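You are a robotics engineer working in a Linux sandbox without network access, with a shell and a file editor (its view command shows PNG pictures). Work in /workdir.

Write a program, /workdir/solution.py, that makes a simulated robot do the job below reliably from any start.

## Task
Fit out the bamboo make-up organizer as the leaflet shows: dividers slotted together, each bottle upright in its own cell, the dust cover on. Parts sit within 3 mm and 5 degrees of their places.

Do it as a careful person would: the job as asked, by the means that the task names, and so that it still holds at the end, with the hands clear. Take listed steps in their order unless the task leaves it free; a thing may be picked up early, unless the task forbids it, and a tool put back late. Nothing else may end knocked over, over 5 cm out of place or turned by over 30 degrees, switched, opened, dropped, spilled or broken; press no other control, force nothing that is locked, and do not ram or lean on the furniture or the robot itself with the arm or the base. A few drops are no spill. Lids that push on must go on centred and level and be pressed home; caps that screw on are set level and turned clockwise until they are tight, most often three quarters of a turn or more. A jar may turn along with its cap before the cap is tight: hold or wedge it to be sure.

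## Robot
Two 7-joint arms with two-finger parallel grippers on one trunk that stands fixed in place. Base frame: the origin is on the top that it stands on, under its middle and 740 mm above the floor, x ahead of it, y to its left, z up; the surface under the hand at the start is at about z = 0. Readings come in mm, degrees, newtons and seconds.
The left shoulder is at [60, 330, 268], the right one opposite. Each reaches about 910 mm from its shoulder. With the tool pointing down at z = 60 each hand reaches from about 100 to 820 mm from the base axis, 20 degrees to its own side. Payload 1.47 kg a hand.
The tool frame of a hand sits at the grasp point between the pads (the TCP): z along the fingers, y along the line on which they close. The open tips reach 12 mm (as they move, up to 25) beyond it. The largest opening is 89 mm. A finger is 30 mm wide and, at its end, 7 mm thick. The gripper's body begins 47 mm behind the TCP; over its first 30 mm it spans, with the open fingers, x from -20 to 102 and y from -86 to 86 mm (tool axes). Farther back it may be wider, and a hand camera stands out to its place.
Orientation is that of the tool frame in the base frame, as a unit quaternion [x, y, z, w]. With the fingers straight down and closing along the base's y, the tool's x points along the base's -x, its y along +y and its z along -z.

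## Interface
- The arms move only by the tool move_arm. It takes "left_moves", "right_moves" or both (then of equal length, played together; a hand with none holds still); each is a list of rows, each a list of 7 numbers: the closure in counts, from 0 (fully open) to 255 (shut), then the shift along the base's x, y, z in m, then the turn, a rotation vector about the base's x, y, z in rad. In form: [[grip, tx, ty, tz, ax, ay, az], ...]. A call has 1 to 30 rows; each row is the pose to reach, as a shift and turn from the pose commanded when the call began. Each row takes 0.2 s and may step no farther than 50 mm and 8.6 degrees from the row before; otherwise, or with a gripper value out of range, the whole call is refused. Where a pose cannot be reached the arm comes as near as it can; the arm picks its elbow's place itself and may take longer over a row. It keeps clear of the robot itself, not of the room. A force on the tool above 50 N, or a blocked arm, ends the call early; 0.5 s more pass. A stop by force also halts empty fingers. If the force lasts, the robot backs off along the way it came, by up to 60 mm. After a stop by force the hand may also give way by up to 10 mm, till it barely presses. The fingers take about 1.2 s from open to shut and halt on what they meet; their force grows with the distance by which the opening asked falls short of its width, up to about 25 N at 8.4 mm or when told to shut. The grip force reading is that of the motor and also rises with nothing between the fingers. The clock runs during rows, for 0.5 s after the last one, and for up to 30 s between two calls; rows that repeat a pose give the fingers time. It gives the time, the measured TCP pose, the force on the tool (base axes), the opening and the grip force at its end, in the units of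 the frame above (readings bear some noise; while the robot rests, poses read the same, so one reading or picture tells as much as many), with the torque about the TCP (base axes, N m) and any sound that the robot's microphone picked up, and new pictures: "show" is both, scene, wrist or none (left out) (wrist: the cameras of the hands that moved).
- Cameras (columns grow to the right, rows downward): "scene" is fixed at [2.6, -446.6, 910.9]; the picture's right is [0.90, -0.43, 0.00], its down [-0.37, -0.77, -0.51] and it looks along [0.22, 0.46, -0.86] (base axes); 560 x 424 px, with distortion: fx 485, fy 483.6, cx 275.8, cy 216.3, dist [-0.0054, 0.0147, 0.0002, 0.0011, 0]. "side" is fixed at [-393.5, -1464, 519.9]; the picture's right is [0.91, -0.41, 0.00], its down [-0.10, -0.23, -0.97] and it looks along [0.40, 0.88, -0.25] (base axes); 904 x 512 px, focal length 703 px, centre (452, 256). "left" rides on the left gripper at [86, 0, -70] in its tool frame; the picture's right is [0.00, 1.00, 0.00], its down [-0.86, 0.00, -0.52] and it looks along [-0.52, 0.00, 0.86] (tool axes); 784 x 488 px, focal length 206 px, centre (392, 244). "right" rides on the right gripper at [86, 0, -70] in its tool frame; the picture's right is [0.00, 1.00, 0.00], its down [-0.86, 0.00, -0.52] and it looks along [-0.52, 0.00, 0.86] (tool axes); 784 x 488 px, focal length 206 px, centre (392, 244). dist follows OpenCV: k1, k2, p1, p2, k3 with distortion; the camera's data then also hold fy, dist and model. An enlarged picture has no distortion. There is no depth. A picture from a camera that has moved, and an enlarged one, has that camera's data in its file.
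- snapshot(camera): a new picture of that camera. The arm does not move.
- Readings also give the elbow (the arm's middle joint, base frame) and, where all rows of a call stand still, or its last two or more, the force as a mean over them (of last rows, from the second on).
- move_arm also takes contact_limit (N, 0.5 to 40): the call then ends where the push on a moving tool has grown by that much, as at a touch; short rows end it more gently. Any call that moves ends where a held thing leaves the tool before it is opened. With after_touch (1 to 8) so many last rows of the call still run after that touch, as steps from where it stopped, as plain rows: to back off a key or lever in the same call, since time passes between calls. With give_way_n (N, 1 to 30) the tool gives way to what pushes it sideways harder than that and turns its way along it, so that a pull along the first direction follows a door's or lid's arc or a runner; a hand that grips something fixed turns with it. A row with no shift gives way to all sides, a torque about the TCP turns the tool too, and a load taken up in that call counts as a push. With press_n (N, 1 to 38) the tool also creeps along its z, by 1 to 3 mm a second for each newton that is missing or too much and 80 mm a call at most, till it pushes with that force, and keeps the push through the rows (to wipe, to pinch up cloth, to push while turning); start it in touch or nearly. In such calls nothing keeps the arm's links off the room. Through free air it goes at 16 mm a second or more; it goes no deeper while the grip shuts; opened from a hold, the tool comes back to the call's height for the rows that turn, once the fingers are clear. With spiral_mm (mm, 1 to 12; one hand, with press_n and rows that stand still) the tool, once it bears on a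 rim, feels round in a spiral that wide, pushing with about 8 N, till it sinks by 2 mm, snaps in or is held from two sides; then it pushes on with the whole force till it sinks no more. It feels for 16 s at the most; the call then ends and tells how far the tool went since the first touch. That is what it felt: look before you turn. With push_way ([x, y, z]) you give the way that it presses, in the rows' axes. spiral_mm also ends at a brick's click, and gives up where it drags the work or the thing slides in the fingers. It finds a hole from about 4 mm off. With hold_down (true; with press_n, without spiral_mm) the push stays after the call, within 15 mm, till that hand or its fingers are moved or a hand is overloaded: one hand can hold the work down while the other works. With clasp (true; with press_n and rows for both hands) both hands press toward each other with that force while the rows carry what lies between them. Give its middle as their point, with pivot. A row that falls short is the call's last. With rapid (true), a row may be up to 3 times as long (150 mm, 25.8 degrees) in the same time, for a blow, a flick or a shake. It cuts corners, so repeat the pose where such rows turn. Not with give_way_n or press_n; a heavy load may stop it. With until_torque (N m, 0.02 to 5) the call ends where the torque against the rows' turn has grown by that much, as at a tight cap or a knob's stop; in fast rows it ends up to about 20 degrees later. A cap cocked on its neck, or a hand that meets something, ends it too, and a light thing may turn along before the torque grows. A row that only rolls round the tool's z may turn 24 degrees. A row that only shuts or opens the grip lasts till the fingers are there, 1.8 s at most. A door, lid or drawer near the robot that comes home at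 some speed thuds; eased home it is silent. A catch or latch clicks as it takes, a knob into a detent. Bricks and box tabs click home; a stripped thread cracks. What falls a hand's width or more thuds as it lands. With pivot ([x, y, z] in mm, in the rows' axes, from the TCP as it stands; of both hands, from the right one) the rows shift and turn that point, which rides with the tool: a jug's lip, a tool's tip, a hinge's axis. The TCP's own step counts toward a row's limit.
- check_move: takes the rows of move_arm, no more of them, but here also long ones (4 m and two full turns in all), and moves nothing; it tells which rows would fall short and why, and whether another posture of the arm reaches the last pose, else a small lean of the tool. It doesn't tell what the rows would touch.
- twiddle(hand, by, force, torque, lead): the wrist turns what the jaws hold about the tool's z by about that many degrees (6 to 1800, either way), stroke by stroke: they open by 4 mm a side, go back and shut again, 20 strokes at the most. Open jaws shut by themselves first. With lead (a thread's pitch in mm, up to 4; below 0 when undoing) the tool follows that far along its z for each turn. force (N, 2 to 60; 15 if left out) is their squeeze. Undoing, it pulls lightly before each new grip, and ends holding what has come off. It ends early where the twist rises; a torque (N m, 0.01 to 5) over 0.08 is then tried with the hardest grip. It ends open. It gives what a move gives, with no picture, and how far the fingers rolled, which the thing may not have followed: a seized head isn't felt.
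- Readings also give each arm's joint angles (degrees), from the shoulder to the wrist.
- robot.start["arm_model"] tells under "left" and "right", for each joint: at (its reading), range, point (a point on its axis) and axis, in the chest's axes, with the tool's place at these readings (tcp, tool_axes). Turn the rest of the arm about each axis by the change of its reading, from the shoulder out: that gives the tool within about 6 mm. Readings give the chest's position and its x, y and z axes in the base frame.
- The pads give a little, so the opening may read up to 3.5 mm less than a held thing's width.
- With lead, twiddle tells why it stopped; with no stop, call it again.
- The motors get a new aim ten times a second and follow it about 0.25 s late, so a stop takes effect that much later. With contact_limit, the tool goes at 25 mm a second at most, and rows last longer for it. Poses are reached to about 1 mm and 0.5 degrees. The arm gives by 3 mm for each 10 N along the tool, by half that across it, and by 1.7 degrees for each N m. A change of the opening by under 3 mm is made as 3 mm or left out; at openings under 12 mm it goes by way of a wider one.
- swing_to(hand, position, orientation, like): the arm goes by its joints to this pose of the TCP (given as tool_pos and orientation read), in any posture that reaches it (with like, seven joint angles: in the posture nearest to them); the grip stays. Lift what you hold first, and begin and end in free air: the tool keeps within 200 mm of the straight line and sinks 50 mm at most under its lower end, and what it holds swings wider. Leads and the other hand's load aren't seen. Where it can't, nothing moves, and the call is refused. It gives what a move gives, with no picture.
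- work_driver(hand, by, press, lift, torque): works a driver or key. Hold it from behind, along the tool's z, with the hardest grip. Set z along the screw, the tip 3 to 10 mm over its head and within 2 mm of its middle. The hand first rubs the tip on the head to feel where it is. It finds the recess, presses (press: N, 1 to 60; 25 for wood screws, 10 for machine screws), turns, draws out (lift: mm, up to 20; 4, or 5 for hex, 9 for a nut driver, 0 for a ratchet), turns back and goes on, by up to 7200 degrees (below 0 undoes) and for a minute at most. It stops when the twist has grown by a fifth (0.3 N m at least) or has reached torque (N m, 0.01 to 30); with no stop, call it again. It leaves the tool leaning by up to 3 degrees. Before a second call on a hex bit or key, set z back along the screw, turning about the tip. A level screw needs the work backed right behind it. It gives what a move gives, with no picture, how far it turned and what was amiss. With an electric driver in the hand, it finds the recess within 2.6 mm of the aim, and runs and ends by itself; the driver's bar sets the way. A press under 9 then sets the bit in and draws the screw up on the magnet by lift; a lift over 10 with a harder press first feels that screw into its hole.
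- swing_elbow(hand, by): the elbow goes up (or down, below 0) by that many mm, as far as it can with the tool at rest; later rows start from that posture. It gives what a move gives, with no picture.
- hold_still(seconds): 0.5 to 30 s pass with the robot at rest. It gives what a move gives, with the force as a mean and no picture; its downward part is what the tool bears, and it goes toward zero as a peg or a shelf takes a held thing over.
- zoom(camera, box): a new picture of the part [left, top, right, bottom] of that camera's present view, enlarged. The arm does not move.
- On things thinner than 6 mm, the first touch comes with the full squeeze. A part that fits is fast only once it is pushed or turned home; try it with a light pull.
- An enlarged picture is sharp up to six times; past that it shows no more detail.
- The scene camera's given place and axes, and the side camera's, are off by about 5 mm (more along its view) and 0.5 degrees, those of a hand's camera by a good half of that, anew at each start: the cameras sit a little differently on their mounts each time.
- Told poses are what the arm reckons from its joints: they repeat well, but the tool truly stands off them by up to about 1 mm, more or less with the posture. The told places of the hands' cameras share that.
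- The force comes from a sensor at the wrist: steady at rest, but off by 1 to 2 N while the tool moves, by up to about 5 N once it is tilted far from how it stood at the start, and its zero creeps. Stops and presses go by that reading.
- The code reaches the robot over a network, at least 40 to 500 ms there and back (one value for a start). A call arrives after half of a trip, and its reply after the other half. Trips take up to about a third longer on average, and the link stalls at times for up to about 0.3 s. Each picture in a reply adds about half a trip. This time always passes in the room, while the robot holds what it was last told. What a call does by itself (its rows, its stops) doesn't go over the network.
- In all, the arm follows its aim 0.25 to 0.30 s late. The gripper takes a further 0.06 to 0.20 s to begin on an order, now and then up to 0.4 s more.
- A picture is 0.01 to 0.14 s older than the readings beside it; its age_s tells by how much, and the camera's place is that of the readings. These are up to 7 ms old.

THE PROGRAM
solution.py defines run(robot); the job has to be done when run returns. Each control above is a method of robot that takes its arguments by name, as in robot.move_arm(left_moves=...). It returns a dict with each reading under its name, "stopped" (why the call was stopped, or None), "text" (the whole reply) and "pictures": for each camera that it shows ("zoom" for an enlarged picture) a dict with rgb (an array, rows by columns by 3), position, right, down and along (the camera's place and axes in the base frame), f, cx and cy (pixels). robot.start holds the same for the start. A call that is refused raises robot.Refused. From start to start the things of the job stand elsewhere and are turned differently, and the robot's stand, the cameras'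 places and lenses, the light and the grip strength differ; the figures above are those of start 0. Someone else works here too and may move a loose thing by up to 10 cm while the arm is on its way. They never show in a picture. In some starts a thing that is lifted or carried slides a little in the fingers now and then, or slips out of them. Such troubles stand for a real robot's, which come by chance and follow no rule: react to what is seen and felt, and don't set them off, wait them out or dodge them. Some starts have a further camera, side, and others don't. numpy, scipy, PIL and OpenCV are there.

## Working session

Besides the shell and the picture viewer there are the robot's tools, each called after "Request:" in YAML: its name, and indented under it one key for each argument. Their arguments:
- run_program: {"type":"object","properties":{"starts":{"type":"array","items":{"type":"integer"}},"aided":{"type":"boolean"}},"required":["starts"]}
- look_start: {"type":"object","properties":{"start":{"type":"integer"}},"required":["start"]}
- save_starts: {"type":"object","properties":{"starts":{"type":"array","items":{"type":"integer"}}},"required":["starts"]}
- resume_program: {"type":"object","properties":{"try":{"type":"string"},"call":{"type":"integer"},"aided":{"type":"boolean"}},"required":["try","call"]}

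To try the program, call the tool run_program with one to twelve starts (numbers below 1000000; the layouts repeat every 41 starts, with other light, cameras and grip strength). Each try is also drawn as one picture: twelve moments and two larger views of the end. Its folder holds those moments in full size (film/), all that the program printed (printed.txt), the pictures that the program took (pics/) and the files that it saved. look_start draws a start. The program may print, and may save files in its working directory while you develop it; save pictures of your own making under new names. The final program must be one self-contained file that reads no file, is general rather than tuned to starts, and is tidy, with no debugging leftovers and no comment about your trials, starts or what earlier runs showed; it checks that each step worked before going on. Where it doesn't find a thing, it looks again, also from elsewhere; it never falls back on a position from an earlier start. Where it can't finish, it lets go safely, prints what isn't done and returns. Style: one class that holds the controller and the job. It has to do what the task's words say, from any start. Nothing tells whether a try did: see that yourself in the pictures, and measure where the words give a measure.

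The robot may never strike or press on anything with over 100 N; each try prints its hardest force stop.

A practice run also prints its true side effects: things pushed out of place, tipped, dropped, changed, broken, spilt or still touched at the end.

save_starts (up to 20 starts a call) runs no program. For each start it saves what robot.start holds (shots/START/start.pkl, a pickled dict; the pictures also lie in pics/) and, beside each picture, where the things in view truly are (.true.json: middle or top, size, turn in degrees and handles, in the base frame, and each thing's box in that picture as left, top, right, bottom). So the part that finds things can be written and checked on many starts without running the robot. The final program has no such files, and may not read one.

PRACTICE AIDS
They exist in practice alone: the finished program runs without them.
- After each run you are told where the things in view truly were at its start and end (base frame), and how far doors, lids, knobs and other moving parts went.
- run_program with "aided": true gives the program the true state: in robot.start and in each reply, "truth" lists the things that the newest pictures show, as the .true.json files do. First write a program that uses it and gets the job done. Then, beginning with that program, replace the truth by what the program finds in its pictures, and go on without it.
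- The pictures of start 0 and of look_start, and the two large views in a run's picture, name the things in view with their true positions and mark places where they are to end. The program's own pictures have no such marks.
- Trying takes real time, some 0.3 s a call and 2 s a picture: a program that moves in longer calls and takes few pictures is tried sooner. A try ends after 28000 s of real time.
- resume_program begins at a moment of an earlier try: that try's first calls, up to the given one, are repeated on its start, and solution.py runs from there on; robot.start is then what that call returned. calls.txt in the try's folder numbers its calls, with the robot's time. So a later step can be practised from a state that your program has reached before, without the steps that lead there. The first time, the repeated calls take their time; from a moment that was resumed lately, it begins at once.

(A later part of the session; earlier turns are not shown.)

```bash
cd /workdir; cat dev/src/d_control.py dev/src/e_find.py
```

```text
# ---------------------------------------------------------------- the robot and its job

ROW_SHIFT, ROW_TURN = 35.0, 8.0
CARRY_HEIGHT = 100.0
OPEN = 88.0
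MAX_SPAN = 635.0
FOUND = 0.5
MAX_TRIES = 10
MEETING_PLACE = (330.0, 0.0, 200.0)
# Where a hand may wait: bearing and distance from its shoulder, and height.
PARKING = ((80, 430, 260), (100, 430, 260), (120, 430, 260), (60, 430, 260), (30, 400, 330), (0, 330, 480),
           (-20, 300, 520))


class OrganizerJob:
    def __init__(self, robot):
        self.robot = robot
        self.hands = [Record(name=name, side=side, shoulder=np.array([60.0, 330.0 * side, 268.0]), opening=OPEN,
                             mount=Record(pose=np.eye(4)), load=None, parked=False)
                      for name, side in (('left', 1), ('right', -1))]
        self.note(robot.start)
        for hand in self.hands:
            first = self.view_from(hand, robot.start['pictures'][hand.name])
            hand.camera = Record(pose=inv(hand.tool) @ first.told, focal=first.focal, centre=first.centre,
                                 size=np.array(first.rgb.shape[1::-1]))
        self.fixtures = [Record(shape=POST, pose=np.eye(4))]
        self.fixtures += [Record(shape=PILLAR, pose=frame(hand.shoulder * (1, 1, 0))) for hand in self.hands]
        self.leaflet = Record(shape=LEAFLET, pose=None)
        self.tray = Record(shape=TRAY, pose=None)
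        self.holder = Record(shape=HOLDER, pose=None)
        self.table = self.latest_view = None
        self.parts = self.list_parts()

    @staticmethod
    def list_parts():
        """The parts in the leaflet's order, with their seats in the tray's frame.

        A part is pinched, `width` across, with the fingertips `tip` above its foot, at one of the `spots` along it.
        """
        def part(name, kind, paint, form, seat, period, width, tip, spots=(0,), rack_row=None):
            return Record(name=name, kind=kind, paint=paint, shape=form, seat=seat, period=period, width=width,
                          tip=tip, spots=spots, rack_row=rack_row, pose=None, last_seen=None, done=False, failed=[])

        parts = [part(f'long divider {n + 1}', 'divider', 'walnut', LONG, level(x, 0, 90, FLOOR), 180, 5, 13,
                      (0, -46, 46, -55, 55), RACK_ROWS[1 - n]) for n, x in enumerate(LONG_SLOTS)]
        parts += [part(f'short divider {n + 1}', 'divider', 'maple', SHORT, level(0, y, 0, FLOOR), 360, 5, 13,
                       (-8, 41), RACK_ROWS[3 - n]) for n, y in enumerate(SHORT_SLOTS)]
        for kind, x, period, width, tip in (('foundation', -49, 180, 19, 54), ('lacquer', -8, 180, 16, 52),
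                                            ('serum', 41, 0, 20, 51.5)):
            parts += [part(f'{paint} {kind}', kind, paint, bottle_shape(kind, paint), level(x, y, 0, FLOOR), period,
                           width, tip) for paint, y in zip(COLOURS[kind], CELL_ROWS)]
        return parts + [part('dust cover', 'cover', 'wood', COVER, level(0, 0, 0, FLOOR), 180, 24, 90)]

    # ------------------------------------------------------------ moving

    def note(self, reading):
        """Takes in what the robot tells about its hands."""
        self.reading = reading
        for hand in self.hands:
            place, turn, force, hand.gap, hand.joints = (reading[f'{hand.name}_{key}'] for key in (
                'tool_pos', 'orientation', 'contact_force', 'opening', 'joint angles'))
            hand.tool, hand.force = frame(place, Rotation.from_quat(turn).as_matrix()), np.array(force, float)
            if hand.load:
                hand.load.pose = hand.tool @ hand.hold

    @staticmethod
    def rows(hand, poses):
        """The robot's rows for the poses; their turns run on past half a circle."""
        grip = int(np.interp(hand.opening, (0, 8.1, 15.9, 26.1, 46.8, 68.1, 88), (255, 230, 210, 180, 120, 60, 0)))
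        rows, before = [], np.zeros(3)
        for pose in poses:
            turn = np.radians(untwist(pose @ inv(hand.tool))[3:])
            before = min(turn, turn * (1 - 2 * np.pi / max(norm(turn), 1e-6)), key=lambda way: norm(way - before))
            rows.append([grip, *((pose[:3, 3] - hand.tool[:3, 3]) / 1000).tolist(), *before.tolist()])
        return {hand.name + '_moves': rows}

    def play(self, hand, poses, **options):
        """Takes the hand through poses that lie a row apart; tells whether it got to the last, with its load."""
        hand.parked = False
        for first in range(0, len(poses), 20):
            batch = poses[first:first + 20]
            batch = self.line(hand.tool, batch[0]) + batch[1:]
            self.note(self.robot.move_arm(**self.rows(hand, batch), **options))
            if hand.load and not self.holds(hand):
                self.lose(hand.load)
                hand.load = None
                return False
            off = untwist(inv(batch[-1]) @ hand.tool)
            if self.reading['stopped'] or norm(off[:3]) > 8 or norm(off[3:]) > 3:
                return False
        return True

    @staticmethod
    def holds(hand):
        return -3.8 < hand.gap - hand.width < 2

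    def set_fingers(self, hand, opening):
        hand.opening = opening
        self.play(hand, [hand.tool] * 3)

    @staticmethod
    def line(start, end, stride=ROW_SHIFT):
        shift, turn = end[:3, 3] - start[:3, 3], untwist(end @ inv(start))[3:]
        count = int(np.ceil(max(norm(shift) / stride, norm(turn) / ROW_TURN, 1.001) - 0.01))
        return [frame(start[:3, 3] + t * shift, twist(np.r_[0, 0, 0, t * turn])[:3, :3] @ start[:3, :3])
                for t in np.arange(1, count + 1) / count]

    def slide(self, hand, end, stride=ROW_SHIFT):
        return self.play(hand, self.line(hand.tool, end, stride) + [end] * 2)

    def feel(self, hand, end, limit=4):
        """Goes straight and slowly toward a pose; tells whether the tool met nothing on the way."""
        return self.play(hand, self.line(hand.tool, end, 5) + [end], contact_limit=limit)

    def settle(self, hand, end, within=0.4):
        """Works off what the arm is short of a pose close by."""
        for _ in range(4):
            off = untwist(inv(end) @ hand.tool)
            if norm(off[:3]) < within and norm(off[3:]) < within / 2:
                break
            if not self.play(hand, [end @ twist(0.25 * off)] * 3):
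                return False
        return True

    @staticmethod
    def roll(hand, tool):
        """How far the camera is turned from pointing away from the shoulder; the last joint ends at about 180."""
        angle = wrap(heading_of(tool) - bearing(wrist_of(tool) - hand.shoulder))
        if tool is hand.tool:
            joint = hand.side * hand.joints[6]
            return joint + wrap(angle - joint)
        return angle

    def strain(self, hand, tool):
        """Grows as the arm nears the ends of its range; infinite beyond them."""
        wrist, roll = wrist_of(tool), abs(self.roll(hand, tool))
        span, to_other = norm(wrist - hand.shoulder), norm(wrist[:2] - hand.shoulder[:2] * (1, -1))
        if not 150 < span < MAX_SPAN or roll > 160:
            return np.inf
        return (roll / 110) ** 4 + sum(max(excess, 0) ** 2 for excess in (
            (span - 480) / 80, (260 - span) / 50, (300 - to_other) / 70))

    def sweep(self, hand, start, end, bulge, first_roll):
        """Poses along a line, or an arc if it bulges sideways, with the wrist rolling the way that it can."""
        a, b = start[:3, 3], end[:3, 3]
        side = np.cross((0, 0, 1), b - a) * bulge
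        leans = [inv(spin('z', heading_of(tool))) @ frame((0, 0, 0), tool[:3, :3]) for tool in (start, end)]
        lean = untwist(leans[1] @ inv(leans[0]))

        def place(t):
            return a + t * (b - a) + 4 * t * (1 - t) * side

        stations = wrist_of(start), *map(place, (0.25, 0.5, 0.75)), wrist_of(end)
        turn = wrap(np.diff([bearing(p - hand.shoulder) for p in stations])).sum() + self.roll(hand, end) - first_roll
        count = int(np.ceil(max(np.hypot(norm(b - a), 4 * norm(side)) / ROW_SHIFT,
                                (abs(turn) + norm(lean)) / ROW_TURN, 1e-6)))
        return [frame(place(t)) @ spin('z', heading_of(start) + t * turn) @ twist(t * lean) @ leans[0]
                for t in np.arange(1, count + 1) / count]

    def things(self, *but):
        """All whose place is known, except those named."""
        bodies = [self.leaflet, *self.fixtures, self.tray, self.holder, *self.parts]
        return [b for b in bodies if b.pose is not None and not any(b is other for other in but)]

    def cloud(self, *but):
        return np.vstack([carry(body.pose, body.shape.cloud) for body in self.things(*but)])

    def wall_gap(self, points):
        return WALL_BEHIND_LEAFLET - carry(inv(self.leaflet.pose), points)[:, 1].max()

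    def room(self, tool, opening, cloud, load=None):
        """The least distance from the hand, and from a load given as (shape, hold), to anything else."""
        boxes = hand_blocks(opening)
        corners = carry(tool, boxes[:, np.array(list(itertools.product((0, 1), repeat=3))), range(3)].reshape(-1, 3))
        gaps = [corners[:, 2].min() + 3, self.wall_gap(corners)]
        for pose, solids in [(tool, boxes)] + ([(tool @ load[1], load[0].box[None])] if load else []):
            local = carry(inv(pose), cloud)
            near = ((local > solids[:, 0].min(0) - 25) & (local < solids[:, 1].max(0) + 25)).all(1)
            gaps.append(gap_to(solids, local[near]))
        return min(gaps)

    def routes(self, hand, start, end, opening, cloud, load=None):
        """Clear ways that rise, cross and sink, as poses a row apart; first those short and well off the shoulder."""
        lowest, options = min(max(start[2, 3], end[2, 3]), 200), []
        longest = max(MAX_SPAN, *(norm(wrist_of(tool) - hand.shoulder) + 20 for tool in (start, end)))
        off_wall = min(130, self.wall_gap([wrist_of(start), wrist_of(end)]) - 5)
        for extra, bulge in itertools.product((0, 30, 70, 130, 200), (0, 0.2, -0.2, 0.45, -0.45)):
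            up, over = (raised(tool, max(lowest + extra - tool[2, 3], 0)) for tool in (start, end))
            way = self.sweep(hand, up, over, bulge, self.roll(hand, start))
            wrists = np.array([wrist_of(tool) for tool in way])
            arms = wrists - hand.shoulder
            if extra and np.allclose([up, over], [start, end]):
                continue
            if norm(arms, axis=1).max() < longest and abs(bearing(arms.T)).max() < 145 \
                    and self.wall_gap(wrists) > off_wall:
                cost = extra / 50 + 3 * abs(bulge) + max(300 - norm(arms[:, :2], axis=1).min(), 0) / 40
                options.append((cost, self.line(start, up) + way + self.line(over, end)))
        ends = min(self.room(tool, opening, cloud, load) for tool in (start, end))
        tight = []
        for _, way in sorted(options, key=first_of):
            room = min(self.room(tool, opening, cloud, load) for tool in way)
            if room >= np.clip(ends - 1, 0.5, 18):
                yield way + [end]
            elif room >= 8:
                tight.append(way + [end])
        yield from tight

    def in_reach(self, hand, poses):
        return 'fall short' not in self.robot.check_move(**self.rows(hand, thinned(poses, 30)))['text']

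    def make_way_for(self, hand):
        """Parks the other hand, and tells whether that is now out of the way."""
        return all(self.park(other) for other in self.hands if other is not hand)

    def travel(self, hand, end, opening=None):
        """Takes the hand to a pose through free air; tells whether it got there."""
        return self.make_way_for(hand) and self.cross(hand, end, opening)

    @staticmethod
    def bulk(hand):
        """The hand's opening, and its load as (shape, hold), as `room` takes them."""
        return (hand.width, (hand.load.shape, hand.hold)) if hand.load else (hand.opening, None)

    def cross(self, hand, end, opening=None):
        width, load = self.bulk(hand)
        opening = hand.opening if load or opening is None else opening
        for remedy in (None, self.raise_elbow, self.step_clear):
            if remedy is None or remedy(hand):
                routes = self.routes(hand, hand.tool, end, max(width, opening), self.cloud(hand.load), load)
                for way in itertools.islice(routes, 3):
                    if self.in_reach(hand, way):
                        hand.opening = opening
                        return self.play(hand, way)
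        return False

    def raise_elbow(self, hand):
        """Tells whether the elbow moved."""
        before = self.reading[hand.name + '_elbow']
        self.note(self.robot.swing_elbow(hand=hand.name, by=300))
        return norm(np.subtract(self.reading[hand.name + '_elbow'], before)) > 15

    def step_clear(self, hand):
        """Steps aside if the robot's body or the other arm keeps the hand from rising; tells whether it did."""
        if self.in_reach(hand, [raised(hand.tool, 40)]):
            return False
        away = bearing(min((hand.tool[:3, 3] - other.shoulder for other in self.hands), key=norm))
        cloud, (width, load) = self.cloud(hand.load), self.bulk(hand)
        need = np.clip(self.room(hand.tool, width, cloud, load) - 1, 0.5, 10)
        for rise, turn in itertools.product((60, 25), (0, 45, -45, 90, -90)):
            way = self.line(hand.tool, frame(60 * unit(away + turn) + (0, 0, rise)) @ hand.tool, 10)
            if min(self.room(tool, width, cloud, load) for tool in way) >= need and self.in_reach(hand, way):
                self.say('STEP CLEAR', hand.name, rise, turn)
                return self.play(hand, way)
        return False

    def park(self, hand):
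        """Takes an empty hand out to its own side, or else high up, where it is in nobody's way."""
        if not (hand.parked or hand.load):
            spots = [frame(hand.shoulder * (1, 1, 0) + distance * unit(hand.side * angle) + (0, 0, height))
                     @ pointing_down(hand.side * angle) for angle, distance, height in PARKING]
            if not any(self.is_free(spot) and self.cross(hand, spot) for spot in spots):
                self.say('NO PARKING', hand.name)
                self.step_clear(hand)
            self.raise_elbow(hand)
            hand.parked = hand.tool[2, 3] > 180
        return hand.parked

    def is_free(self, tool):
        """Whether the open hand has room to spare in this pose."""
        return self.room(tool, OPEN, self.cloud()) > 15 and self.wall_gap([wrist_of(tool)]) > 130

    def hands_for(self, place):
        """The hand with a load, or else both, the one that has it easier first."""
        return [hand for hand in self.hands if hand.load] or sorted(
            self.hands, key=lambda hand: norm(place[:2] - hand.shoulder[:2]) + 150 * hand.parked)

    # ------------------------------------------------------------ looking

    def view_from(self, hand, picture):
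        axes = Rotation.from_matrix(np.array([picture['right'], picture['down'], picture['along']]).T).as_matrix()
< truncated lines 282-387 >
...row is not None]

    def put_at(self, part, pose):
        """Notes where a part is; for a racked one the pose is its holder's."""
        if part.rack_row is None:
            part.pose = pose
            return
        self.holder.pose = pose
        for divider in self.racked():
            divider.pose = pose @ frame((0, divider.rack_row, FLOOR))

    def of_kind(self, kind):
        return [part for part in self.parts if part.kind == kind]

    def landed(self, pose):
        """The pose, given as on the table, raised onto the tray or the holder if it lies over one."""
        place = pose[:3, 3]
        if lies_over(self.tray, place):
            return raised(pose, FLOOR if stands(pose) else RIM)
        return raised(pose, (FLOOR if stands(pose) else RACK_POSTS) * lies_over(self.holder, place))

    def spot_on_tray(self, part, views, others):
        """The best match of a bottle that has fallen onto the tray, where it may rest at any slant."""
        form, tray, middle = part.shape, self.tray.pose, frame(part.shape.middle)
        guesses = [tray @ level(0, 0, yaw, z) for yaw in range(0, part.period or 1, 30) for z in (FLOOR, RIM)]
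        guesses += [tray @ frame((0, 0, 52)) @ spin('ZYZ', turn) @ inv(middle)
                    for turn in block(range(0, 360, 30), (30, 58, 88), range(0, part.period or 1, 90))]
        all_over = block(range(-78, 79, 6), range(-90, 91, 6), [0]) @ tray[:3, :3].T
        rough = search(form, guesses, views, others, all_over, 6)
        turns = block((-12, 0, 12), (-12, 0, 12), (-25, 0, 25) if part.period else [0])
        shifts = block(range(-6, 7, 3), range(-6, 7, 3), range(-12, 21, 4))
        found = [best_fit(form, [pose @ middle @ spin('XYZ', turn) @ inv(middle) for turn in turns], views, others,
                          shifts, 3, (4, 4, 4, 8, 8, 8)) for _, pose in rough[:10]]
        return best_apart(form, found, others)

    def spot_fallen(self, part, views, others):
        """The best match of a part that has moved or fallen, where it was lost or elsewhere, standing or lying.

        The table comes first. Glare may hide a lying foundation's shade, and the tray's many edges may mimic a part.
        """
        thin = part.kind == 'divider'
        stances = [np.eye(4)] + [grounded(part.shape, spin('y', 90) @ spin('z', side))
                                 for side in {'divider': (90,), 'serum': (0,)}.get(part.kind, (0, 90))]
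        guesses = [[level(*part.last_seen[:2, 3], yaw_of(part.last_seen))]]
        for stance in stances:
            turns = [spin('z', yaw) @ stance for yaw in range(0, 360, 6 if thin else 15)]
            for paint, height in [(part.paint, 20)] if stands(stance) else [(part.paint, 10), ('any', 0)]:
                guesses += self.at_patches(paint, height, 35 if thin else 18, turns, views, others)[:2]
        found = [self.spot(part.shape, [[self.landed(pose) for pose in group]], views, others,
                           *((32, 4) if thin else (27, 3))) for group in guesses]
        glare = 0.08 * (part.kind == 'foundation')
        on_table = max(((score + glare * (not stands(pose)), pose) for score, pose in found
                        if not (lies_over(self.tray, pose[:3, 3]) or lies_over(self.leaflet, pose[:3, 3], 15))),
                       key=first_of, default=(0, None))
        if on_table[0] >= FOUND:
            return on_table
        score, pose = max(found, key=first_of) if thin else self.spot_on_tray(part, views, others)
        return score - 0.15, pose

    def spot_cover(self, part, views, others):
        """The best match of the cover, by its knob. It stands free of all else, unless it was lost at the tray."""
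        at_tray = part.last_seen is not None and lies_over(self.tray, part.last_seen[:3, 3], 100)
        taken = KDTree(self.cloud(part)[:, :2])
        guesses = [[self.landed(pose)] for pose, in self.at_patches('wood', 104, 12, [np.eye(4)], views, others)
                   if at_tray or taken.query(pose[:2, 3])[0] > 55]
        score, pose = self.spot(KNOB, guesses, views, others, 12, 2)
        _, pose = self.match(COVER, [pose @ spin('z', yaw) for yaw in range(0, 180, 2)], views, others, 2, 2)
        return score, pose

    def find(self, part, views):
        """Looks for a part all over the views, and tells whether it is there.

        At first any foundation that is not yet accounted for will do, as their shades lie close together.
        """
        others = self.things(part)
        if part.rack_row is not None:
            middle = np.mean([p.rack_row for p in self.racked() if p.paint == part.paint])
            stances = [spin('z', yaw) @ frame((0, -middle, 0)) for yaw in range(0, 360, 6)]
            guesses = self.at_patches(part.paint, 30, 45, stances, views, others)
            score, pose = self.spot(rack_shape(self.racked()), guesses, views, others, 35, 5)
        elif part.kind == 'cover':
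            score, pose = self.spot_cover(part, views, others)
        elif part.last_seen is not None:
            score, pose = self.spot_fallen(part, views, others)
        else:
            stances = [spin('z', yaw) for yaw in range(0, part.period or 1, 20)]
            alike = self.of_kind(part.kind) if part.kind == 'foundation' else [part]
            score, pose = max((self.spot(like.shape, self.at_patches(like.paint, 25, 18, stances, views, others),
                                         views, others, 12, 3) for like in alike), key=first_of)
        self.say('find', part.name, score, untwist(pose))
        if score >= FOUND:
            self.put_at(part, pose)
        return score >= FOUND

    def look_around(self, seek, last_seen=None):
        """Takes ever more pictures, first near the pose last seen, till `seek` finds what it wants in them."""
        views, place = [], np.zeros(2) if last_seen is None else last_seen[:2, 3]
        hands = self.hands_for(place)
        stops = [(hand, place, 260, rolls) for hand in hands if last_seen is not None
                 for rolls in ((0, 40, -40, 80), (90, -90, 110, -110))]
        stops += [(hand, np.array([x, y * hand.side]), 300, (0, 60, -60, 110, -110))
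                  for hand in hands for x, y in itertools.product((60, 260, 460), (130, 420))]
        for stop in stops:
            if self.look_down_at(*stop):
                views.append(self.look(stop[0]))
                if seek(views[-2:]):
                    return True
        return seek(views)

    def lose(self, part):
        """Forgets where a part is, and with a racked one where its rack is."""
        for lost in [part] if part.rack_row is None else self.racked() + [self.holder]:
            lost.last_seen, lost.pose, lost.done = lost.pose, None, False

    def locate(self, views=()):
        """Finds all the parts whose place is not known; those of clearest colour first."""
        order = sorted(self.parts, key=lambda part: part.paint in ('beige', 'brown', 'cream', 'wood'))
        for part in order if views else ():
            if part.pose is None:
                self.find(part, views)
        for part in order:
            if part.pose is None and not self.look_around(lambda more: self.find(part, more), part.last_seen):
                raise RuntimeError(f'the {part.name} was not found')

    def close_views(self, body, asides, height):
        """Views of a thing from over points that lie so far to its side, where a hand can get there."""
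        views = []
        for aside in asides:
            place = carry(body.pose, body.shape.middle)[:2] + aside * unit(yaw_of(body.pose) + 90)[:2]
            for hand in self.hands_for(place):
                if self.look_down_at(hand, place, height, (0, 50, -50, 100, -100)):
                    views.append(self.look(hand, body))
                    break
        return views

    def spot_divider(self, part, views, others):
        """The best match of a loose divider in views of its faces.

        It may stand or lie, askew or not, which its outline shows; its notches then show which way round it is.
        """
        form, middle = part.shape, frame(part.shape.middle)
        start = level(*carry(part.pose, form.middle)[:2], yaw_of(part.pose))
        axes = start[:3, :3]
        guesses = [start @ grounded(form, spin('ZYX', turn))
                   for turn in block(range(-6, 7, 3), range(-28, 29, 4), (0, 90))]
        shifts = block(range(-12, 13, 4), range(-21, 22, 3), range(0, 43, 3)) @ axes.T
        _, pose = best_fit(form, guesses, views, others, shifts, 3, (4, 4, 4, 10, 4, 4), axes)
        flips = [np.eye(4)] + [spin(axis, 180) for axis in ('z' if stands(pose) else 'xyz')]
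        shifts = block(range(-18, 19), (-1, 0, 1), (-1, 0, 1)) @ pose[:3, :3].T
        return max((best_fit(form, [pose @ middle @ flip @ inv(middle)], views, others, shifts, 1,
                             (2, 2, 2, 4, 2, 2), axes) for flip in flips), key=first_of)

    def study(self, part, surroundings, spot):
        """Measures a part that may rest askew from two sides; tells whether it is there."""
        views = self.close_views(surroundings, (85, -85), 150)
        score, pose = spot(part, views, self.things(part)) if views else (0, None)
        self.say('study', score, len(views))
        if score > FOUND:
            part.pose = pose
        return score > FOUND

    def inspect(self, part):
        """Confirms a part from close by, seeking it anew if it is not where it was."""
        for _ in range(4):
            self.locate()
            upright = part.pose[2, 2] > 0.99 and part.pose[2, 3] < FLOOR + 4
            if part.kind == 'divider' and part.rack_row is None:
                there = self.study(part, part, self.spot_divider)
            elif part.kind in COLOURS and lies_over(self.tray, part.pose[:3, 3]) and not upright:
                there = self.study(part, self.tray, self.spot_on_tray)
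            else:
                there = any(self.recheck(part, view) for view in self.close_views(part, [0], 200))
            if there:
                return
            self.lose(part)
        raise RuntimeError(f'the {part.name} could not be seen closely')

    def paleness(self, part):
        """How pale a foundation's shade is, judged by its richest pixels, which are free of glare."""
        self.inspect(part)
        view = self.latest_view
        points, paints = skin_in_sight(view, part, self.things(part))
        shoulder = carry(part.pose, block(range(-7, 8, 2), [*range(-15, -10), *range(11, 16)], [50]))
        points = np.vstack([points[paints == part.paint], shoulder[in_sight(view, shoulder, [], part)]])
        tone = np.array(tones(view, project(view, points)[0]))
        hue, saturation, light = np.median(tone[:, tone[1] >= np.percentile(tone[1], 60)], axis=1)
        self.say('tone', hue, saturation, light)
        return hue + (light - saturation) / 2

    def sort_foundations(self):
        """Tells the foundations apart by their order in paleness, which no colour cast upsets."""
        seen = [(self.paleness(part), part.pose) for part in self.of_kind('foundation')]
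        for part, (_, pose) in zip(self.of_kind('foundation'), sorted(seen, key=first_of, reverse=True)):
            part.pose = pose

    def take_stock(self):
        """Finds everything, and calibrates both cameras on the way."""
        views = [self.view_from(hand, self.robot.start['pictures'][hand.name]) for hand in self.hands]
        while not self.find_leaflet(views):
            if len(views) > 4:
                raise RuntimeError('the leaflet was not found, so the free room is unknown')
            for hand in self.hands:
                self.slide(hand, raised(hand.tool, 70))
                views.append(self.view_from(hand, self.robot.snapshot(camera=hand.name)['pictures'][hand.name]))
        for hand in self.hands:
            self.slide(hand, raised(hand.tool, max(320 - hand.tool[2, 3], 0)))
        views += self.survey()
        self.table = table_outline(views)
        if not (self.find_tray(views) or self.look_around(self.find_tray)):
            raise RuntimeError('the tray was not found')
        for hand in self.hands[::-1]:
            close = self.calibrate(hand, views) or (self.look_around(self.find_tray, self.tray.pose)
                                                    and self.calibrate(hand, []))
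            if not close:
                raise RuntimeError(f'the {hand.name} camera could not be calibrated')
            views += close
        ways = [self.tray.pose, self.tray.pose @ spin('z', 180)]
        self.tray.pose = max(ways, key=lambda pose: rating(Record(shape=RIBS, pose=pose), close, [self.tray]))
        self.locate(views)
        self.sort_foundations()

    def recheck_tray(self, hand):
        """Refines the tray's pose from a close view; tells whether it is still there."""
        view, others = self.look(hand, self.tray, margin=8), self.things(self.tray)
        score, pose = self.match(TRAY, [self.tray.pose], [view], others, 3, 1.5)
        seen = Record(shape=TRAY, pose=pose)
        share = fit(seen, [view], others, ON_TABLE, 1)
        self.say('tray', score, share, untwist(inv(self.tray.pose) @ seen.pose)[[0, 1, 5]])
        if share > 0.65:
            self.move_tray(seen.pose)
        return share > 0.65

    def recheck(self, part, view):
        """Refines the pose of a part at rest from a close view; tells whether it is still there.

        A loose divider is seen edge-on here, which does not show where it is along its length.
        """
        if part.rack_row is not None:
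            form, body, others = rack_shape(self.racked()), self.holder, self.things(self.holder, *self.racked())
        else:
            form, body, others = part.shape, part, self.things(part)
        yaws = {'cover': range(-6, 7, 2), 'divider': (-3, 0, 3)}.get(part.kind, (-12, 0, 12))
        guesses = [frame(body.pose[:3, 3], (spin('z', yaw) @ body.pose)[:3, :3]) for yaw in yaws]
        if part.kind == 'divider' and body is part:
            axes = spin('z', yaw_of(part.pose))[:3, :3]
            score, pose = best_fit(form, guesses, [view], others, block([0], range(-3, 4), [0]) @ axes.T, 1,
                                   (0, 2, 0, 0, 0, 2), axes)
        else:
            score, pose = self.match(form, guesses, [view], others, 9, 1.5)
            if score < FOUND:
                score, pose = max((score + 0.1, pose), self.match(form, guesses, [view], others, 45, 3), key=first_of)
        if part.kind in ('foundation', 'lacquer') and stands(pose):
            askew = self.match(form, [pose @ spin('z', yaw) for yaw in range(30, 151, 15)], [view], others, 3, 1.5)
            score, pose = askew if askew[0] > score + 0.03 else (score, pose)
        self.say('recheck', part.name, score, untwist(inv(body.pose) @ pose)[[0, 1, 5]])
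        if score >= 0.45:
            self.put_at(part, pose)
        return score >= 0.45
```

```bash
cd /workdir; wc dev/src/*.py; head -c 29000 dev/src/f_job.py
```

```text
  192  1011  7712 dev/src/a_geometry.py
  117   793  5515 dev/src/b_things.py
  330  2076 16593 dev/src/c_vision.py
  311  1956 16984 dev/src/d_control.py
  333  2265 19067 dev/src/e_find.py
  420  2530 22518 dev/src/f_job.py
 1703 10631 88389 total
    # ------------------------------------------------------------ planning a transfer

    def pinches(self, part):
        """The ways to pinch a part, as (cost, tool pose in the part's frame, width between the fingers).

        A divider that lies is taken by its edges. A bottle that lies may also be taken by its body: at a slant
        that lets the hand stand it up, or from above.
        """
        thin = part.kind == 'divider'
        if thin and not stands(part.pose):
            face_up = frame(part.shape.middle) @ spin('x', -90 * np.sign(part.pose[2, 1]))
            for spot, depth, heading in itertools.product((-45, 45, -30, 30, -15, 15), (5, 1.3), (0, 180)):
                yield (3 - abs(spot) / 15 + (depth < 5),
                       face_up @ frame((spot, 0, tip_reach(30) - depth)) @ pointing_down(heading), 30)
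            return
        for spot, heading, tilt in itertools.product(part.spots, range(0, 360, 180 if thin else 15),
                                                     (0, -12, 12, -22, 22, -32, 32)):
            tips = frame((spot, 0, part.tip + 15 * abs(np.sin(np.radians(tilt)))))
            pinch = tips @ pointing_down(heading, tilt) @ frame((0, 0, -tip_reach(part.width)))
            lean = np.degrees(np.arccos(np.clip(-(part.pose @ pinch)[2, 2], -1, 1)))
            if lean < 62:
                yield lean / 10 + abs(tilt) / 10 + abs(spot) / 10, pinch, part.width
        if abs(part.pose[2, 2]) < 0.3:
            ground = carry(part.pose, part.shape.cloud)[:, 2].min()
            ground = max(ground, RIM) if lies_over(self.tray, part.pose[:3, 3]) else ground
            ways = [(14, 180 * (tilt > 0), tilt) for tilt in (-30, -25, -35, 60, 55, 65)]
            for spot, turn, tilt in ways + list(itertools.product((22, 12, 3), (0, 180), (0, 15, -15))):
                tips = (*carry(part.pose, (0, 0, spot))[:2], ground + 3 + 15 * abs(np.sin(np.radians(tilt))))
                tool = frame(tips) @ pointing_down(bearing(part.pose[:3, 2]) + turn, tilt)
                pinch = inv(part.pose) @ tool @ frame((0, 0, -tip_reach(0)))
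                yield abs(tilt) / 30 + abs(spot - 22) / 10, pinch, 2 * part.shape.box[1, abs(pinch[:2, 1]).argmax()]

    @staticmethod
    def hover(tool, part):
        """The tool, drawn back along its own axis till its tips are clear of the part and of all bottles."""
        height = 135 if part.kind == 'cover' else 105
        return tool @ frame((0, 0, -max(height + 25 - tool[2, 3], 30) / -tool[2, 2]))

    def plans(self, part, goals):
        """Ways to take a part to one of the goals, with room for the hand at both ends.

        The easiest come first, and those like the ones that have failed come late.
        """
        queue, cloud = [], self.cloud(part)
        for hand, (cost, pinch, width) in itertools.product(self.hands, self.pinches(part)):
            take = Record(tool=part.pose @ pinch, opening=width + (13 if part.kind == 'divider' else 16), room=None)
            cost += self.strain(hand, take.tool) + 0.3 * hand.parked
            cost += sum(1 + 3 * (norm(untwist(inv(pinch) @ other.pinch)) < 40)
                        for other in part.failed if other.hand is hand)
            for goal in goals if cost < np.inf else ():
                put = Record(tool=goal @ pinch, opening=width + 9, room=None)
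                total = cost + self.strain(hand, put.tool) \
                    + abs(self.roll(hand, take.tool) - self.roll(hand, put.tool)) / 200
                if total < np.inf and put.tool[2, 2] < -0.4:
                    heapq.heappush(queue, (total, len(queue), Record(hand=hand, pinch=pinch, width=width, take=take,
                                                                    put=put, goal=goal)))
        while queue:
            cost, order, plan = heapq.heappop(queue)
            if plan.put.room is None:
                for end in (plan.take, plan.put):
                    if end.room is None:
                        way = [end.tool] + self.line(end.tool, self.hover(end.tool, part), 25)
                        end.room = min(self.room(tool, end.opening, cloud) for tool in way)
                heapq.heappush(queue, (cost + max(8 - min(plan.take.room, plan.put.room), 0) / 3, order, plan))
            elif min(plan.take.room, plan.put.room) > 2:
                yield plan

    def plan(self, part, goals):
        """The easiest way to take the part to a goal that the arm can follow from end to end, with some slack."""
        def with_slack(tool):
            return [frame(tool[:3, 3], (spin('z', yaw) @ tool)[:3, :3]) for yaw in (7, -7, 0)]

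        for hand in self.hands:
            if not hand.parked:
                self.raise_elbow(hand)
        everything, cloud = self.cloud(), self.cloud(part)
        for plan in itertools.islice(self.plans(part, goals), 120):
            hand, take, put = plan.hand, plan.take.tool, plan.put.tool
            hover = self.hover(take, part)
            up, over = raised(take, CARRY_HEIGHT - part.pose[2, 3]), raised(put, max(CARRY_HEIGHT - plan.goal[2, 3], 0))
            if not self.make_way_for(hand):
                continue
            there = next(self.routes(hand, hand.tool, hover, plan.take.opening, everything), None)
            there = there and thinned(there, 8) + with_slack(take)
            if not (there and self.in_reach(hand, there)):
                plan.take.room = 0
                continue
            back = next(self.routes(hand, up, over, plan.width, cloud, (part.shape, inv(plan.pinch))), None)
            if back and self.in_reach(hand, there + [up] + thinned(back, 12) + with_slack(put)
                                      + [self.hover(put, part)]):
                self.say('plan', part.name, hand.name, 'spot', plan.pinch[0, 3], 'tilt',
                         np.degrees(np.arcsin(take[2, 0])), 'rolls', self.roll(hand, take),
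                         self.roll(hand, put), 'room', plan.take.room, plan.put.room)
                return plan
        return None

    def seats(self, part):
        return [self.tray.pose @ part.seat @ spin('z', yaw) for yaw in range(0, 360, part.period or 45)]

    def free_spots(self, part, stance):
        """Poses for the part to rest in, the same way up as in the stance, on free stretches of the table."""
        places, stance = block(range(180, 561, 20), range(-460, 461, 20), [0]), grounded(part.shape, stance)
        size = norm(carry(stance, part.shape.corners)[:, :2], axis=1).max()
        gaps = KDTree(self.cloud(part)[:, :2]).query(places[:, :2])[0] - size
        merit = np.minimum(gaps, 80) - norm(places - self.tray.pose[:3, 3], axis=1) / 8
        merit[(gaps < 15) | ~within(self.table, places, size + 40)] = -np.inf
        spots = []
        while len(spots) < 5 and merit.max() > -np.inf:
            spots.append(places[merit.argmax()])
            merit[norm(places - spots[-1], axis=1) < 90] = -np.inf
        return [level(*spot[:2], yaw) @ stance for spot in spots for yaw in range(0, 360, 45)]

    # ------------------------------------------------------------ picking and placing

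    def aim(self, hand, part, pinch):
        """Looks at a part at rest; gives how far it is, in mm or degrees, from where it was thought to be."""
        before = part.pose @ pinch
        seen = [self.holder, *self.racked()] if part.rack_row is not None else [part]
        if not self.recheck(part, self.look(hand, *seen)):
            self.lose(part)
            return np.inf
        if not part.period and stands(part.pose):
            part.pose = frame(part.pose[:3, 3], (before @ inv(pinch))[:3, :3])
        change = untwist(inv(before) @ part.pose @ pinch)
        return max(norm(change[:3]), norm(change[3:]))

    def pick(self, part, plan):
        """Takes aim from above, looks once more between the fingers, then grips the part and lifts it."""
        hand, jaws = plan.hand, plan.take.opening
        for _ in range(3):
            if not self.travel(hand, self.hover(part.pose @ plan.pinch, part), jaws):
                return
            if not 5 < self.aim(hand, part, plan.pinch) < np.inf:
                break
        if part.pose is None or self.room(part.pose @ plan.pinch, jaws, self.cloud(part)) < 1:
            return
        take = part.pose @ plan.pinch
        if self.slide(hand, self.hover(take, part)) and self.feel(hand, take) and self.settle(hand, take, 0.6) \
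                and self.aim(hand, part, plan.pinch) < 4:
            self.set_fingers(hand, 0)
            off_centre = (inv(hand.tool) @ part.pose @ plan.pinch)[:3, 3] * (1, 0, 1)
            hand.width, hand.hold = plan.width, frame(off_centre) @ inv(plan.pinch)
            self.say('grip', hand.gap, np.array(hand.joints).round())
            if self.holds(hand):
                hand.load, part.pose, part.rack_row, part.done = part, hand.tool @ hand.hold, None, False
                self.measure_load(hand, just_gripped=True)
                part.origin = part.pose
                self.lift(hand)
                return
            if hand.gap < 1:
                part.rack_row = None
                self.lose(part)
        self.say('not gripped', self.reading['stopped'])
        self.set_fingers(hand, jaws)
        self.slide(hand, self.hover(hand.tool, part))

    def lift(self, hand):
        return self.slide(hand, raised(hand.tool, CARRY_HEIGHT - hand.load.pose[2, 3]), 20)

    def measure_load(self, hand, just_gripped=False):
        """Refines how the load sits in the fingers.

        Once lifted, it may have slid down, and a bottle may have swung. A divider is seen edge-on, so that its
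        sliding only shows when it is lowered.
        """
        part, view, others = hand.load, self.look(hand, hand.load, margin=8), self.things(hand.load)
        axes = spin('z', heading_of(hand.tool))[:3, :3]
        if part.kind == 'divider':
            shifts, freedom = block([0], (-1, 0, 1), [0]), (0, 0.7, 0.15, 0.3, 0.3, 0.5)
        elif just_gripped:
            shifts, freedom = block(range(-4, 5), (-1, 0, 1), [0]), (2, 0.7, 0.15, 0.5, 1, 4)
        else:
            shifts, freedom = block([0], (-1, 0, 1), range(-12, 3)), (0.5, 0.7, 2, 0.5, 1, 4)
        score, pose = best_fit(part.shape, [part.pose], [view], others, shifts @ axes.T, 1, freedom, axes)
        if part.kind in COLOURS and not just_gripped:
            guesses = [hand.tool @ spin('y', angle) @ hand.hold for angle in (-10, -5, 0, 5, 10)]
            swung = best_fit(part.shape, guesses, [view], others, block(range(-8, 9), [0], range(-12, 4)) @ axes.T, 1,
                             (2, 0.7, 2, 0.5, 3, 4), axes)
            score, pose = max((score, pose), (swung[0] - 0.1, swung[1]), key=first_of)
        self.say('load', score, untwist(inv(hand.tool) @ pose @ inv(hand.hold)))
        if score > 0.35:
            part.pose, hand.hold = pose, inv(hand.tool) @ pose

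    def ease_down(self, hand, bottom, rest):
        """Lowers the load in short steps, giving way sideways, till it comes to rest or stays stuck."""
        snags = 0
        while hand.tool[2, 3] > bottom - 3 and snags < 5:
            push = hand.force - rest
            self.trace(hand, bottom, push)
            if push[2] > 2.5 and hand.tool[2, 3] < bottom + 1.5:
                return
            snags += push[2] > 2.5
            aside = 0.22 * push[:2] * (norm(push[:2]) > 0.7)
            step = frame((*aside.clip(-0.7, 0.7), 0.3 if push[2] > 2.5 else -1.4))
            if not self.play(hand, [step @ hand.tool] * 2):
                return

    def hook_over(self, hand, seat):
        """Gets the cover's edge over the tray: one corner first, drawn against the walls, then the rest."""
        def tool(lean, out, depth):
            corner = np.array([72.0, 84.0, 0.0])
            tipped = twist(np.r_[corner + (out, out, RIM - FLOOR - depth), -3.8 * lean, 4.4 * lean, 0])
            return self.tray.pose @ seat @ tipped @ frame(-corner) @ inv(hand.hold)

        stages = (1, 4, -5), (1, 4, 7), (1, -3, 7), (0, -3, 8), (0, -0.5, 15)
        if not (self.slide(hand, tool(1, 4, -9)) and self.slide(hand, tool(*stages[0]))):
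            return False
        rest = hand.force
        for start, end in zip(stages, stages[1:]):
            for step in np.linspace(start, end, 6)[1:]:
                if not self.play(hand, [tool(*step)] * 2) or hand.force[2] - rest[2] > 3.5:
                    return False
            self.say('  hook', step, (hand.force - rest) @ (self.tray.pose @ seat)[:3, :3])
        return True

    def release(self, hand):
        part, hand.load = hand.load, None
        self.set_fingers(hand, hand.width + 9)
        self.slide(hand, self.hover(hand.tool, part), 20)

    def set_down(self, hand, goal):
        """Carries the load to where it can rest, and lets go of it there."""
        part, end = hand.load, goal @ inv(hand.hold)
        if self.travel(hand, raised(end, CARRY_HEIGHT - goal[2, 3])):
            rest = hand.force
            if self.feel(hand, raised(end, 14)) and self.settle(hand, raised(end, 14)):
                self.ease_down(hand, end[2, 3], rest)
            if hand.load:
                self.release(hand)
                part.pose = frame((*part.pose[:2, 3], goal[2, 3]), goal[:3, :3])

    def line_up(self, hand, seat):
        """Carries the load to just over a seat in the tray, taking aim from pictures; tells whether it got there."""
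        back = 12 if hand.load.kind == 'divider' else 0
        for go, height, offset in ((self.travel, CARRY_HEIGHT, 0), (self.feel, RIM + 9, back)):
            if not (go(hand, self.tool_over(hand, seat, height, offset)) and self.recheck_tray(hand)):
                return False
            self.measure_load(hand)
            if not self.slide(hand, self.tool_over(hand, seat, height, back - offset)):
                return False
        return True

    def tool_over(self, hand, seat, height, back=0):
        """The tool pose that has the load's foot at this height over a seat, or drawn back from it."""
        tool = raised(self.tray.pose @ seat @ inv(hand.hold), height - FLOOR)
        return frame(-back * unit(heading_of(tool))) @ tool

    def insert(self, hand, seat):
        """Lowers the load into its seat, and lets go if it went in."""
        part, rest = hand.load, hand.force
        if part.kind == 'cover':
            entered = self.hook_over(hand, seat)
        else:
            entry = self.tool_over(hand, seat, RIM + 3 if part.kind == 'divider' else FLOOR + 5)
            entered = self.feel(hand, entry) and self.settle(hand, entry)
        if entered:
            self.ease_down(hand, self.tool_over(hand, seat, FLOOR)[2, 3], rest)
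        if hand.load and part.pose[2, 3] < FLOOR + (5 if part.kind == 'cover' else 12):
            self.release(hand)

    def place(self, hand, seat):
        """Tries to put the load into its seat. A divider that snags has shifted in the fingers and gets no retry."""
        for _ in range(3):
            lined_up = self.line_up(hand, seat)
            if lined_up:
                self.insert(hand, seat)
            if hand.load:
                self.say('NOT PLACED', lined_up, self.reading['stopped'], hand.load.pose[2, 3])
                self.lift(hand)
            if not hand.load or lined_up and hand.load.kind == 'divider':
                return
            self.raise_elbow(hand)
            if not self.recheck_tray(hand):
                self.say('TRAY LOST')
                self.look_around(self.find_tray, self.tray.pose)
            if not hand.load:
                return

    def hand_over(self, giver, plan):
        """Passes a divider that is held by its edges to the other hand, which takes its faces and stands it up."""
        part, taker = giver.load, next(hand for hand in self.hands if hand is not giver)
        if not self.travel(giver, plan.goal @ inv(giver.hold)):
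            return
        held_at = plan.pinch[0, 3]
        grasp = frame((held_at - np.copysign(60, held_at), 0, part.tip + tip_reach(part.width)))
        pinch = min((grasp @ pointing_down(heading) for heading in (0, 180)),
                    key=lambda pinch: self.strain(taker, part.pose @ pinch))
        take, drawn_back = part.pose @ pinch, frame((0, 0, -60))
        if not self.cross(taker, take @ drawn_back, 25):
            return
        if self.feel(taker, take) and self.settle(taker, take, 0.6):
            self.set_fingers(taker, 0)
            taker.width, taker.hold = part.width, inv(pinch)
            self.say('HANDOVER', taker.gap, giver.gap, taker.force, giver.force)
            if self.holds(taker):
                taker.load, giver.load = part, None
        empty = giver if taker.load else taker
        self.set_fingers(empty, 44)
        self.slide(empty, empty.tool @ drawn_back)
        for goal in sorted(self.free_spots(part, np.eye(4)), key=lambda goal: self.strain(taker, goal @ pinch))[:8]:
            if taker.load and self.room(goal @ pinch, 20, self.cloud(part)) > 8:
                self.set_down(taker, goal)

    def interim_plan(self, part):
        """A way to stand a part up on a free spot or to hand it over, or else to lay it where there is more room."""
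        if part.kind == 'divider' and not stands(part.pose):
            goals = [frame(MEETING_PLACE) @ spin('x', lean) @ spin('z', yaw) for lean in (45, -45) for yaw in (0, 180)]
        else:
            goals = self.free_spots(part, np.eye(4))
        return self.plan(part, goals) or not stands(part.pose) and self.plan(part, self.free_spots(part, part.pose))

    def transfer(self, part):
        """One try at bringing a part to its seat; one that lies or is hard to get at first goes to a free spot."""
        direct = stands(part.pose) and self.plan(part, self.seats(part))
        plan = direct or self.interim_plan(part)
        if not plan:
            self.say('NO PLAN', part.name)
            return
        hand, seat = plan.hand, inv(self.tray.pose) @ plan.goal
        self.pick(part, plan)
        if not hand.load:
            if part.pose is not None:
                self.say('NOT PICKED', part.name)
                part.failed.append(plan)
        elif direct:
            self.place(hand, seat)
        elif plan.goal[2, 3] > CARRY_HEIGHT:
            self.hand_over(hand, plan)
        else:
            self.set_down(hand, plan.goal)
        if hand.load:
            self.say('PUT BACK', part.name)
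            part.failed.append(plan)
            self.set_down(hand, part.origin)
        if any(hand.load for hand in self.hands):
            raise RuntimeError(f'the {part.name} could not be carried on')

    # ------------------------------------------------------------ the job

    def seated(self, part, view):
        """Whether the view shows the part well within its place; its pose is noted as seen."""
        seat = min(self.seats(part), key=lambda pose: norm(untwist(inv(pose) @ part.pose)[3:]))
        form, freedom = {'divider': (part.shape, (1, 0.7, 3, 1, 3, 0.5)), 'cover': (KNOB, (3, 3, 1, 0, 0, 0))}.get(
            part.kind, (part.shape, (3, 3, 1, 1, 1, 4)))
        score, pose = best_fit(form, [part.pose, seat], [view], self.things(part), disc(3, 1), 1, freedom, seat[:3, :3])
        off = untwist(inv(seat) @ pose)
        self.say('seated', score, off)
        if score > 0.42:
            part.pose = pose
        return score > 0.42 and norm(off[:3]) < 2.3 and norm(off[3:] * (1, 1, part.period > 0)) < 3

    def in_place(self, part):
        """Whether close views show the part in its place. A divider's height shows only from the side."""
        seat = self.seats(part)[0]
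        if not stands(part.pose) or norm(part.pose[:2, 3] - seat[:2, 3]) > 12:
            return False
        hand = min(self.hands, key=lambda hand: norm(hand.tool[:3, 3] - seat[:3, 3]))
        above = raised(frame(hand.tool[:3, 3]) @ pointing_down(heading_of(hand.tool)), 15)
        sideways = (seat if part.kind == 'divider' else above)[:3, 1]
        for aside in (80, -80, 45, -45) if part.kind == 'divider' else (0, 60, -60):
            stop = frame(aside * sideways) @ above
            if not aside or self.room(stop, hand.opening, self.cloud()) > 12 and self.travel(hand, stop):
                self.recheck_tray(hand)
                if self.seated(part, self.look(hand, part, margin=10)):
                    return True
        self.say('NOT SEATED', part.name)
        return False

    def install(self, part):
        """Brings a part to its place, with new tries till it is seen there."""
        for tries in range(MAX_TRIES + 1):
            self.locate()
            part.done = self.in_place(part)
            if part.done:
                return
            if tries == MAX_TRIES:
                raise RuntimeError(f'the {part.name} would not go into its place')
            if tries:
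                self.inspect(part)
            self.transfer(part)

    def review(self, parts):
        """Makes sure that parts are still in place, and puts right those that are not."""
        for hand in self.hands_for(self.tray.pose[:3, 3]):
            if self.look_down_at(hand, self.tray.pose[:2, 3], 200, (0, 50, -50, 100, -100)):
                self.recheck_tray(hand)
                view = self.look(hand, self.tray)
                for part in [part for part in parts if not self.seated(part, view)]:
                    self.say('REVIEW', part.name)
                    self.install(part)
                return

    def withdraw(self, hand):
        """Sets down whatever the hand still holds on what lies beneath it, and parks the hand."""
        if hand.load:
            self.feel(hand, raised(hand.tool, -carry(hand.load.pose, hand.load.shape.corners)[:, 2].min() - 2), 3)
        if hand.load:
            self.release(hand)
        if self.leaflet.pose is not None:
            self.park(hand)

    def say(self, *words):
        pass

    def run(self):
        *fittings, cover = self.parts
        try:
            self.take_stock()
            for part in fittings:
                self.install(part)
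            self.review([part for part in fittings if part.kind != 'divider'])
            self.install(cover)
        except (RuntimeError, self.robot.Refused) as trouble:
            print(f'Stopped: {trouble}. Not done:', ', '.join(part.name for part in self.parts if not part.done))
        for hand in sorted(self.hands, key=lambda hand: not hand.load):
            self.withdraw(hand)


def run(robot):
    OrganizerJob(robot).run()
```

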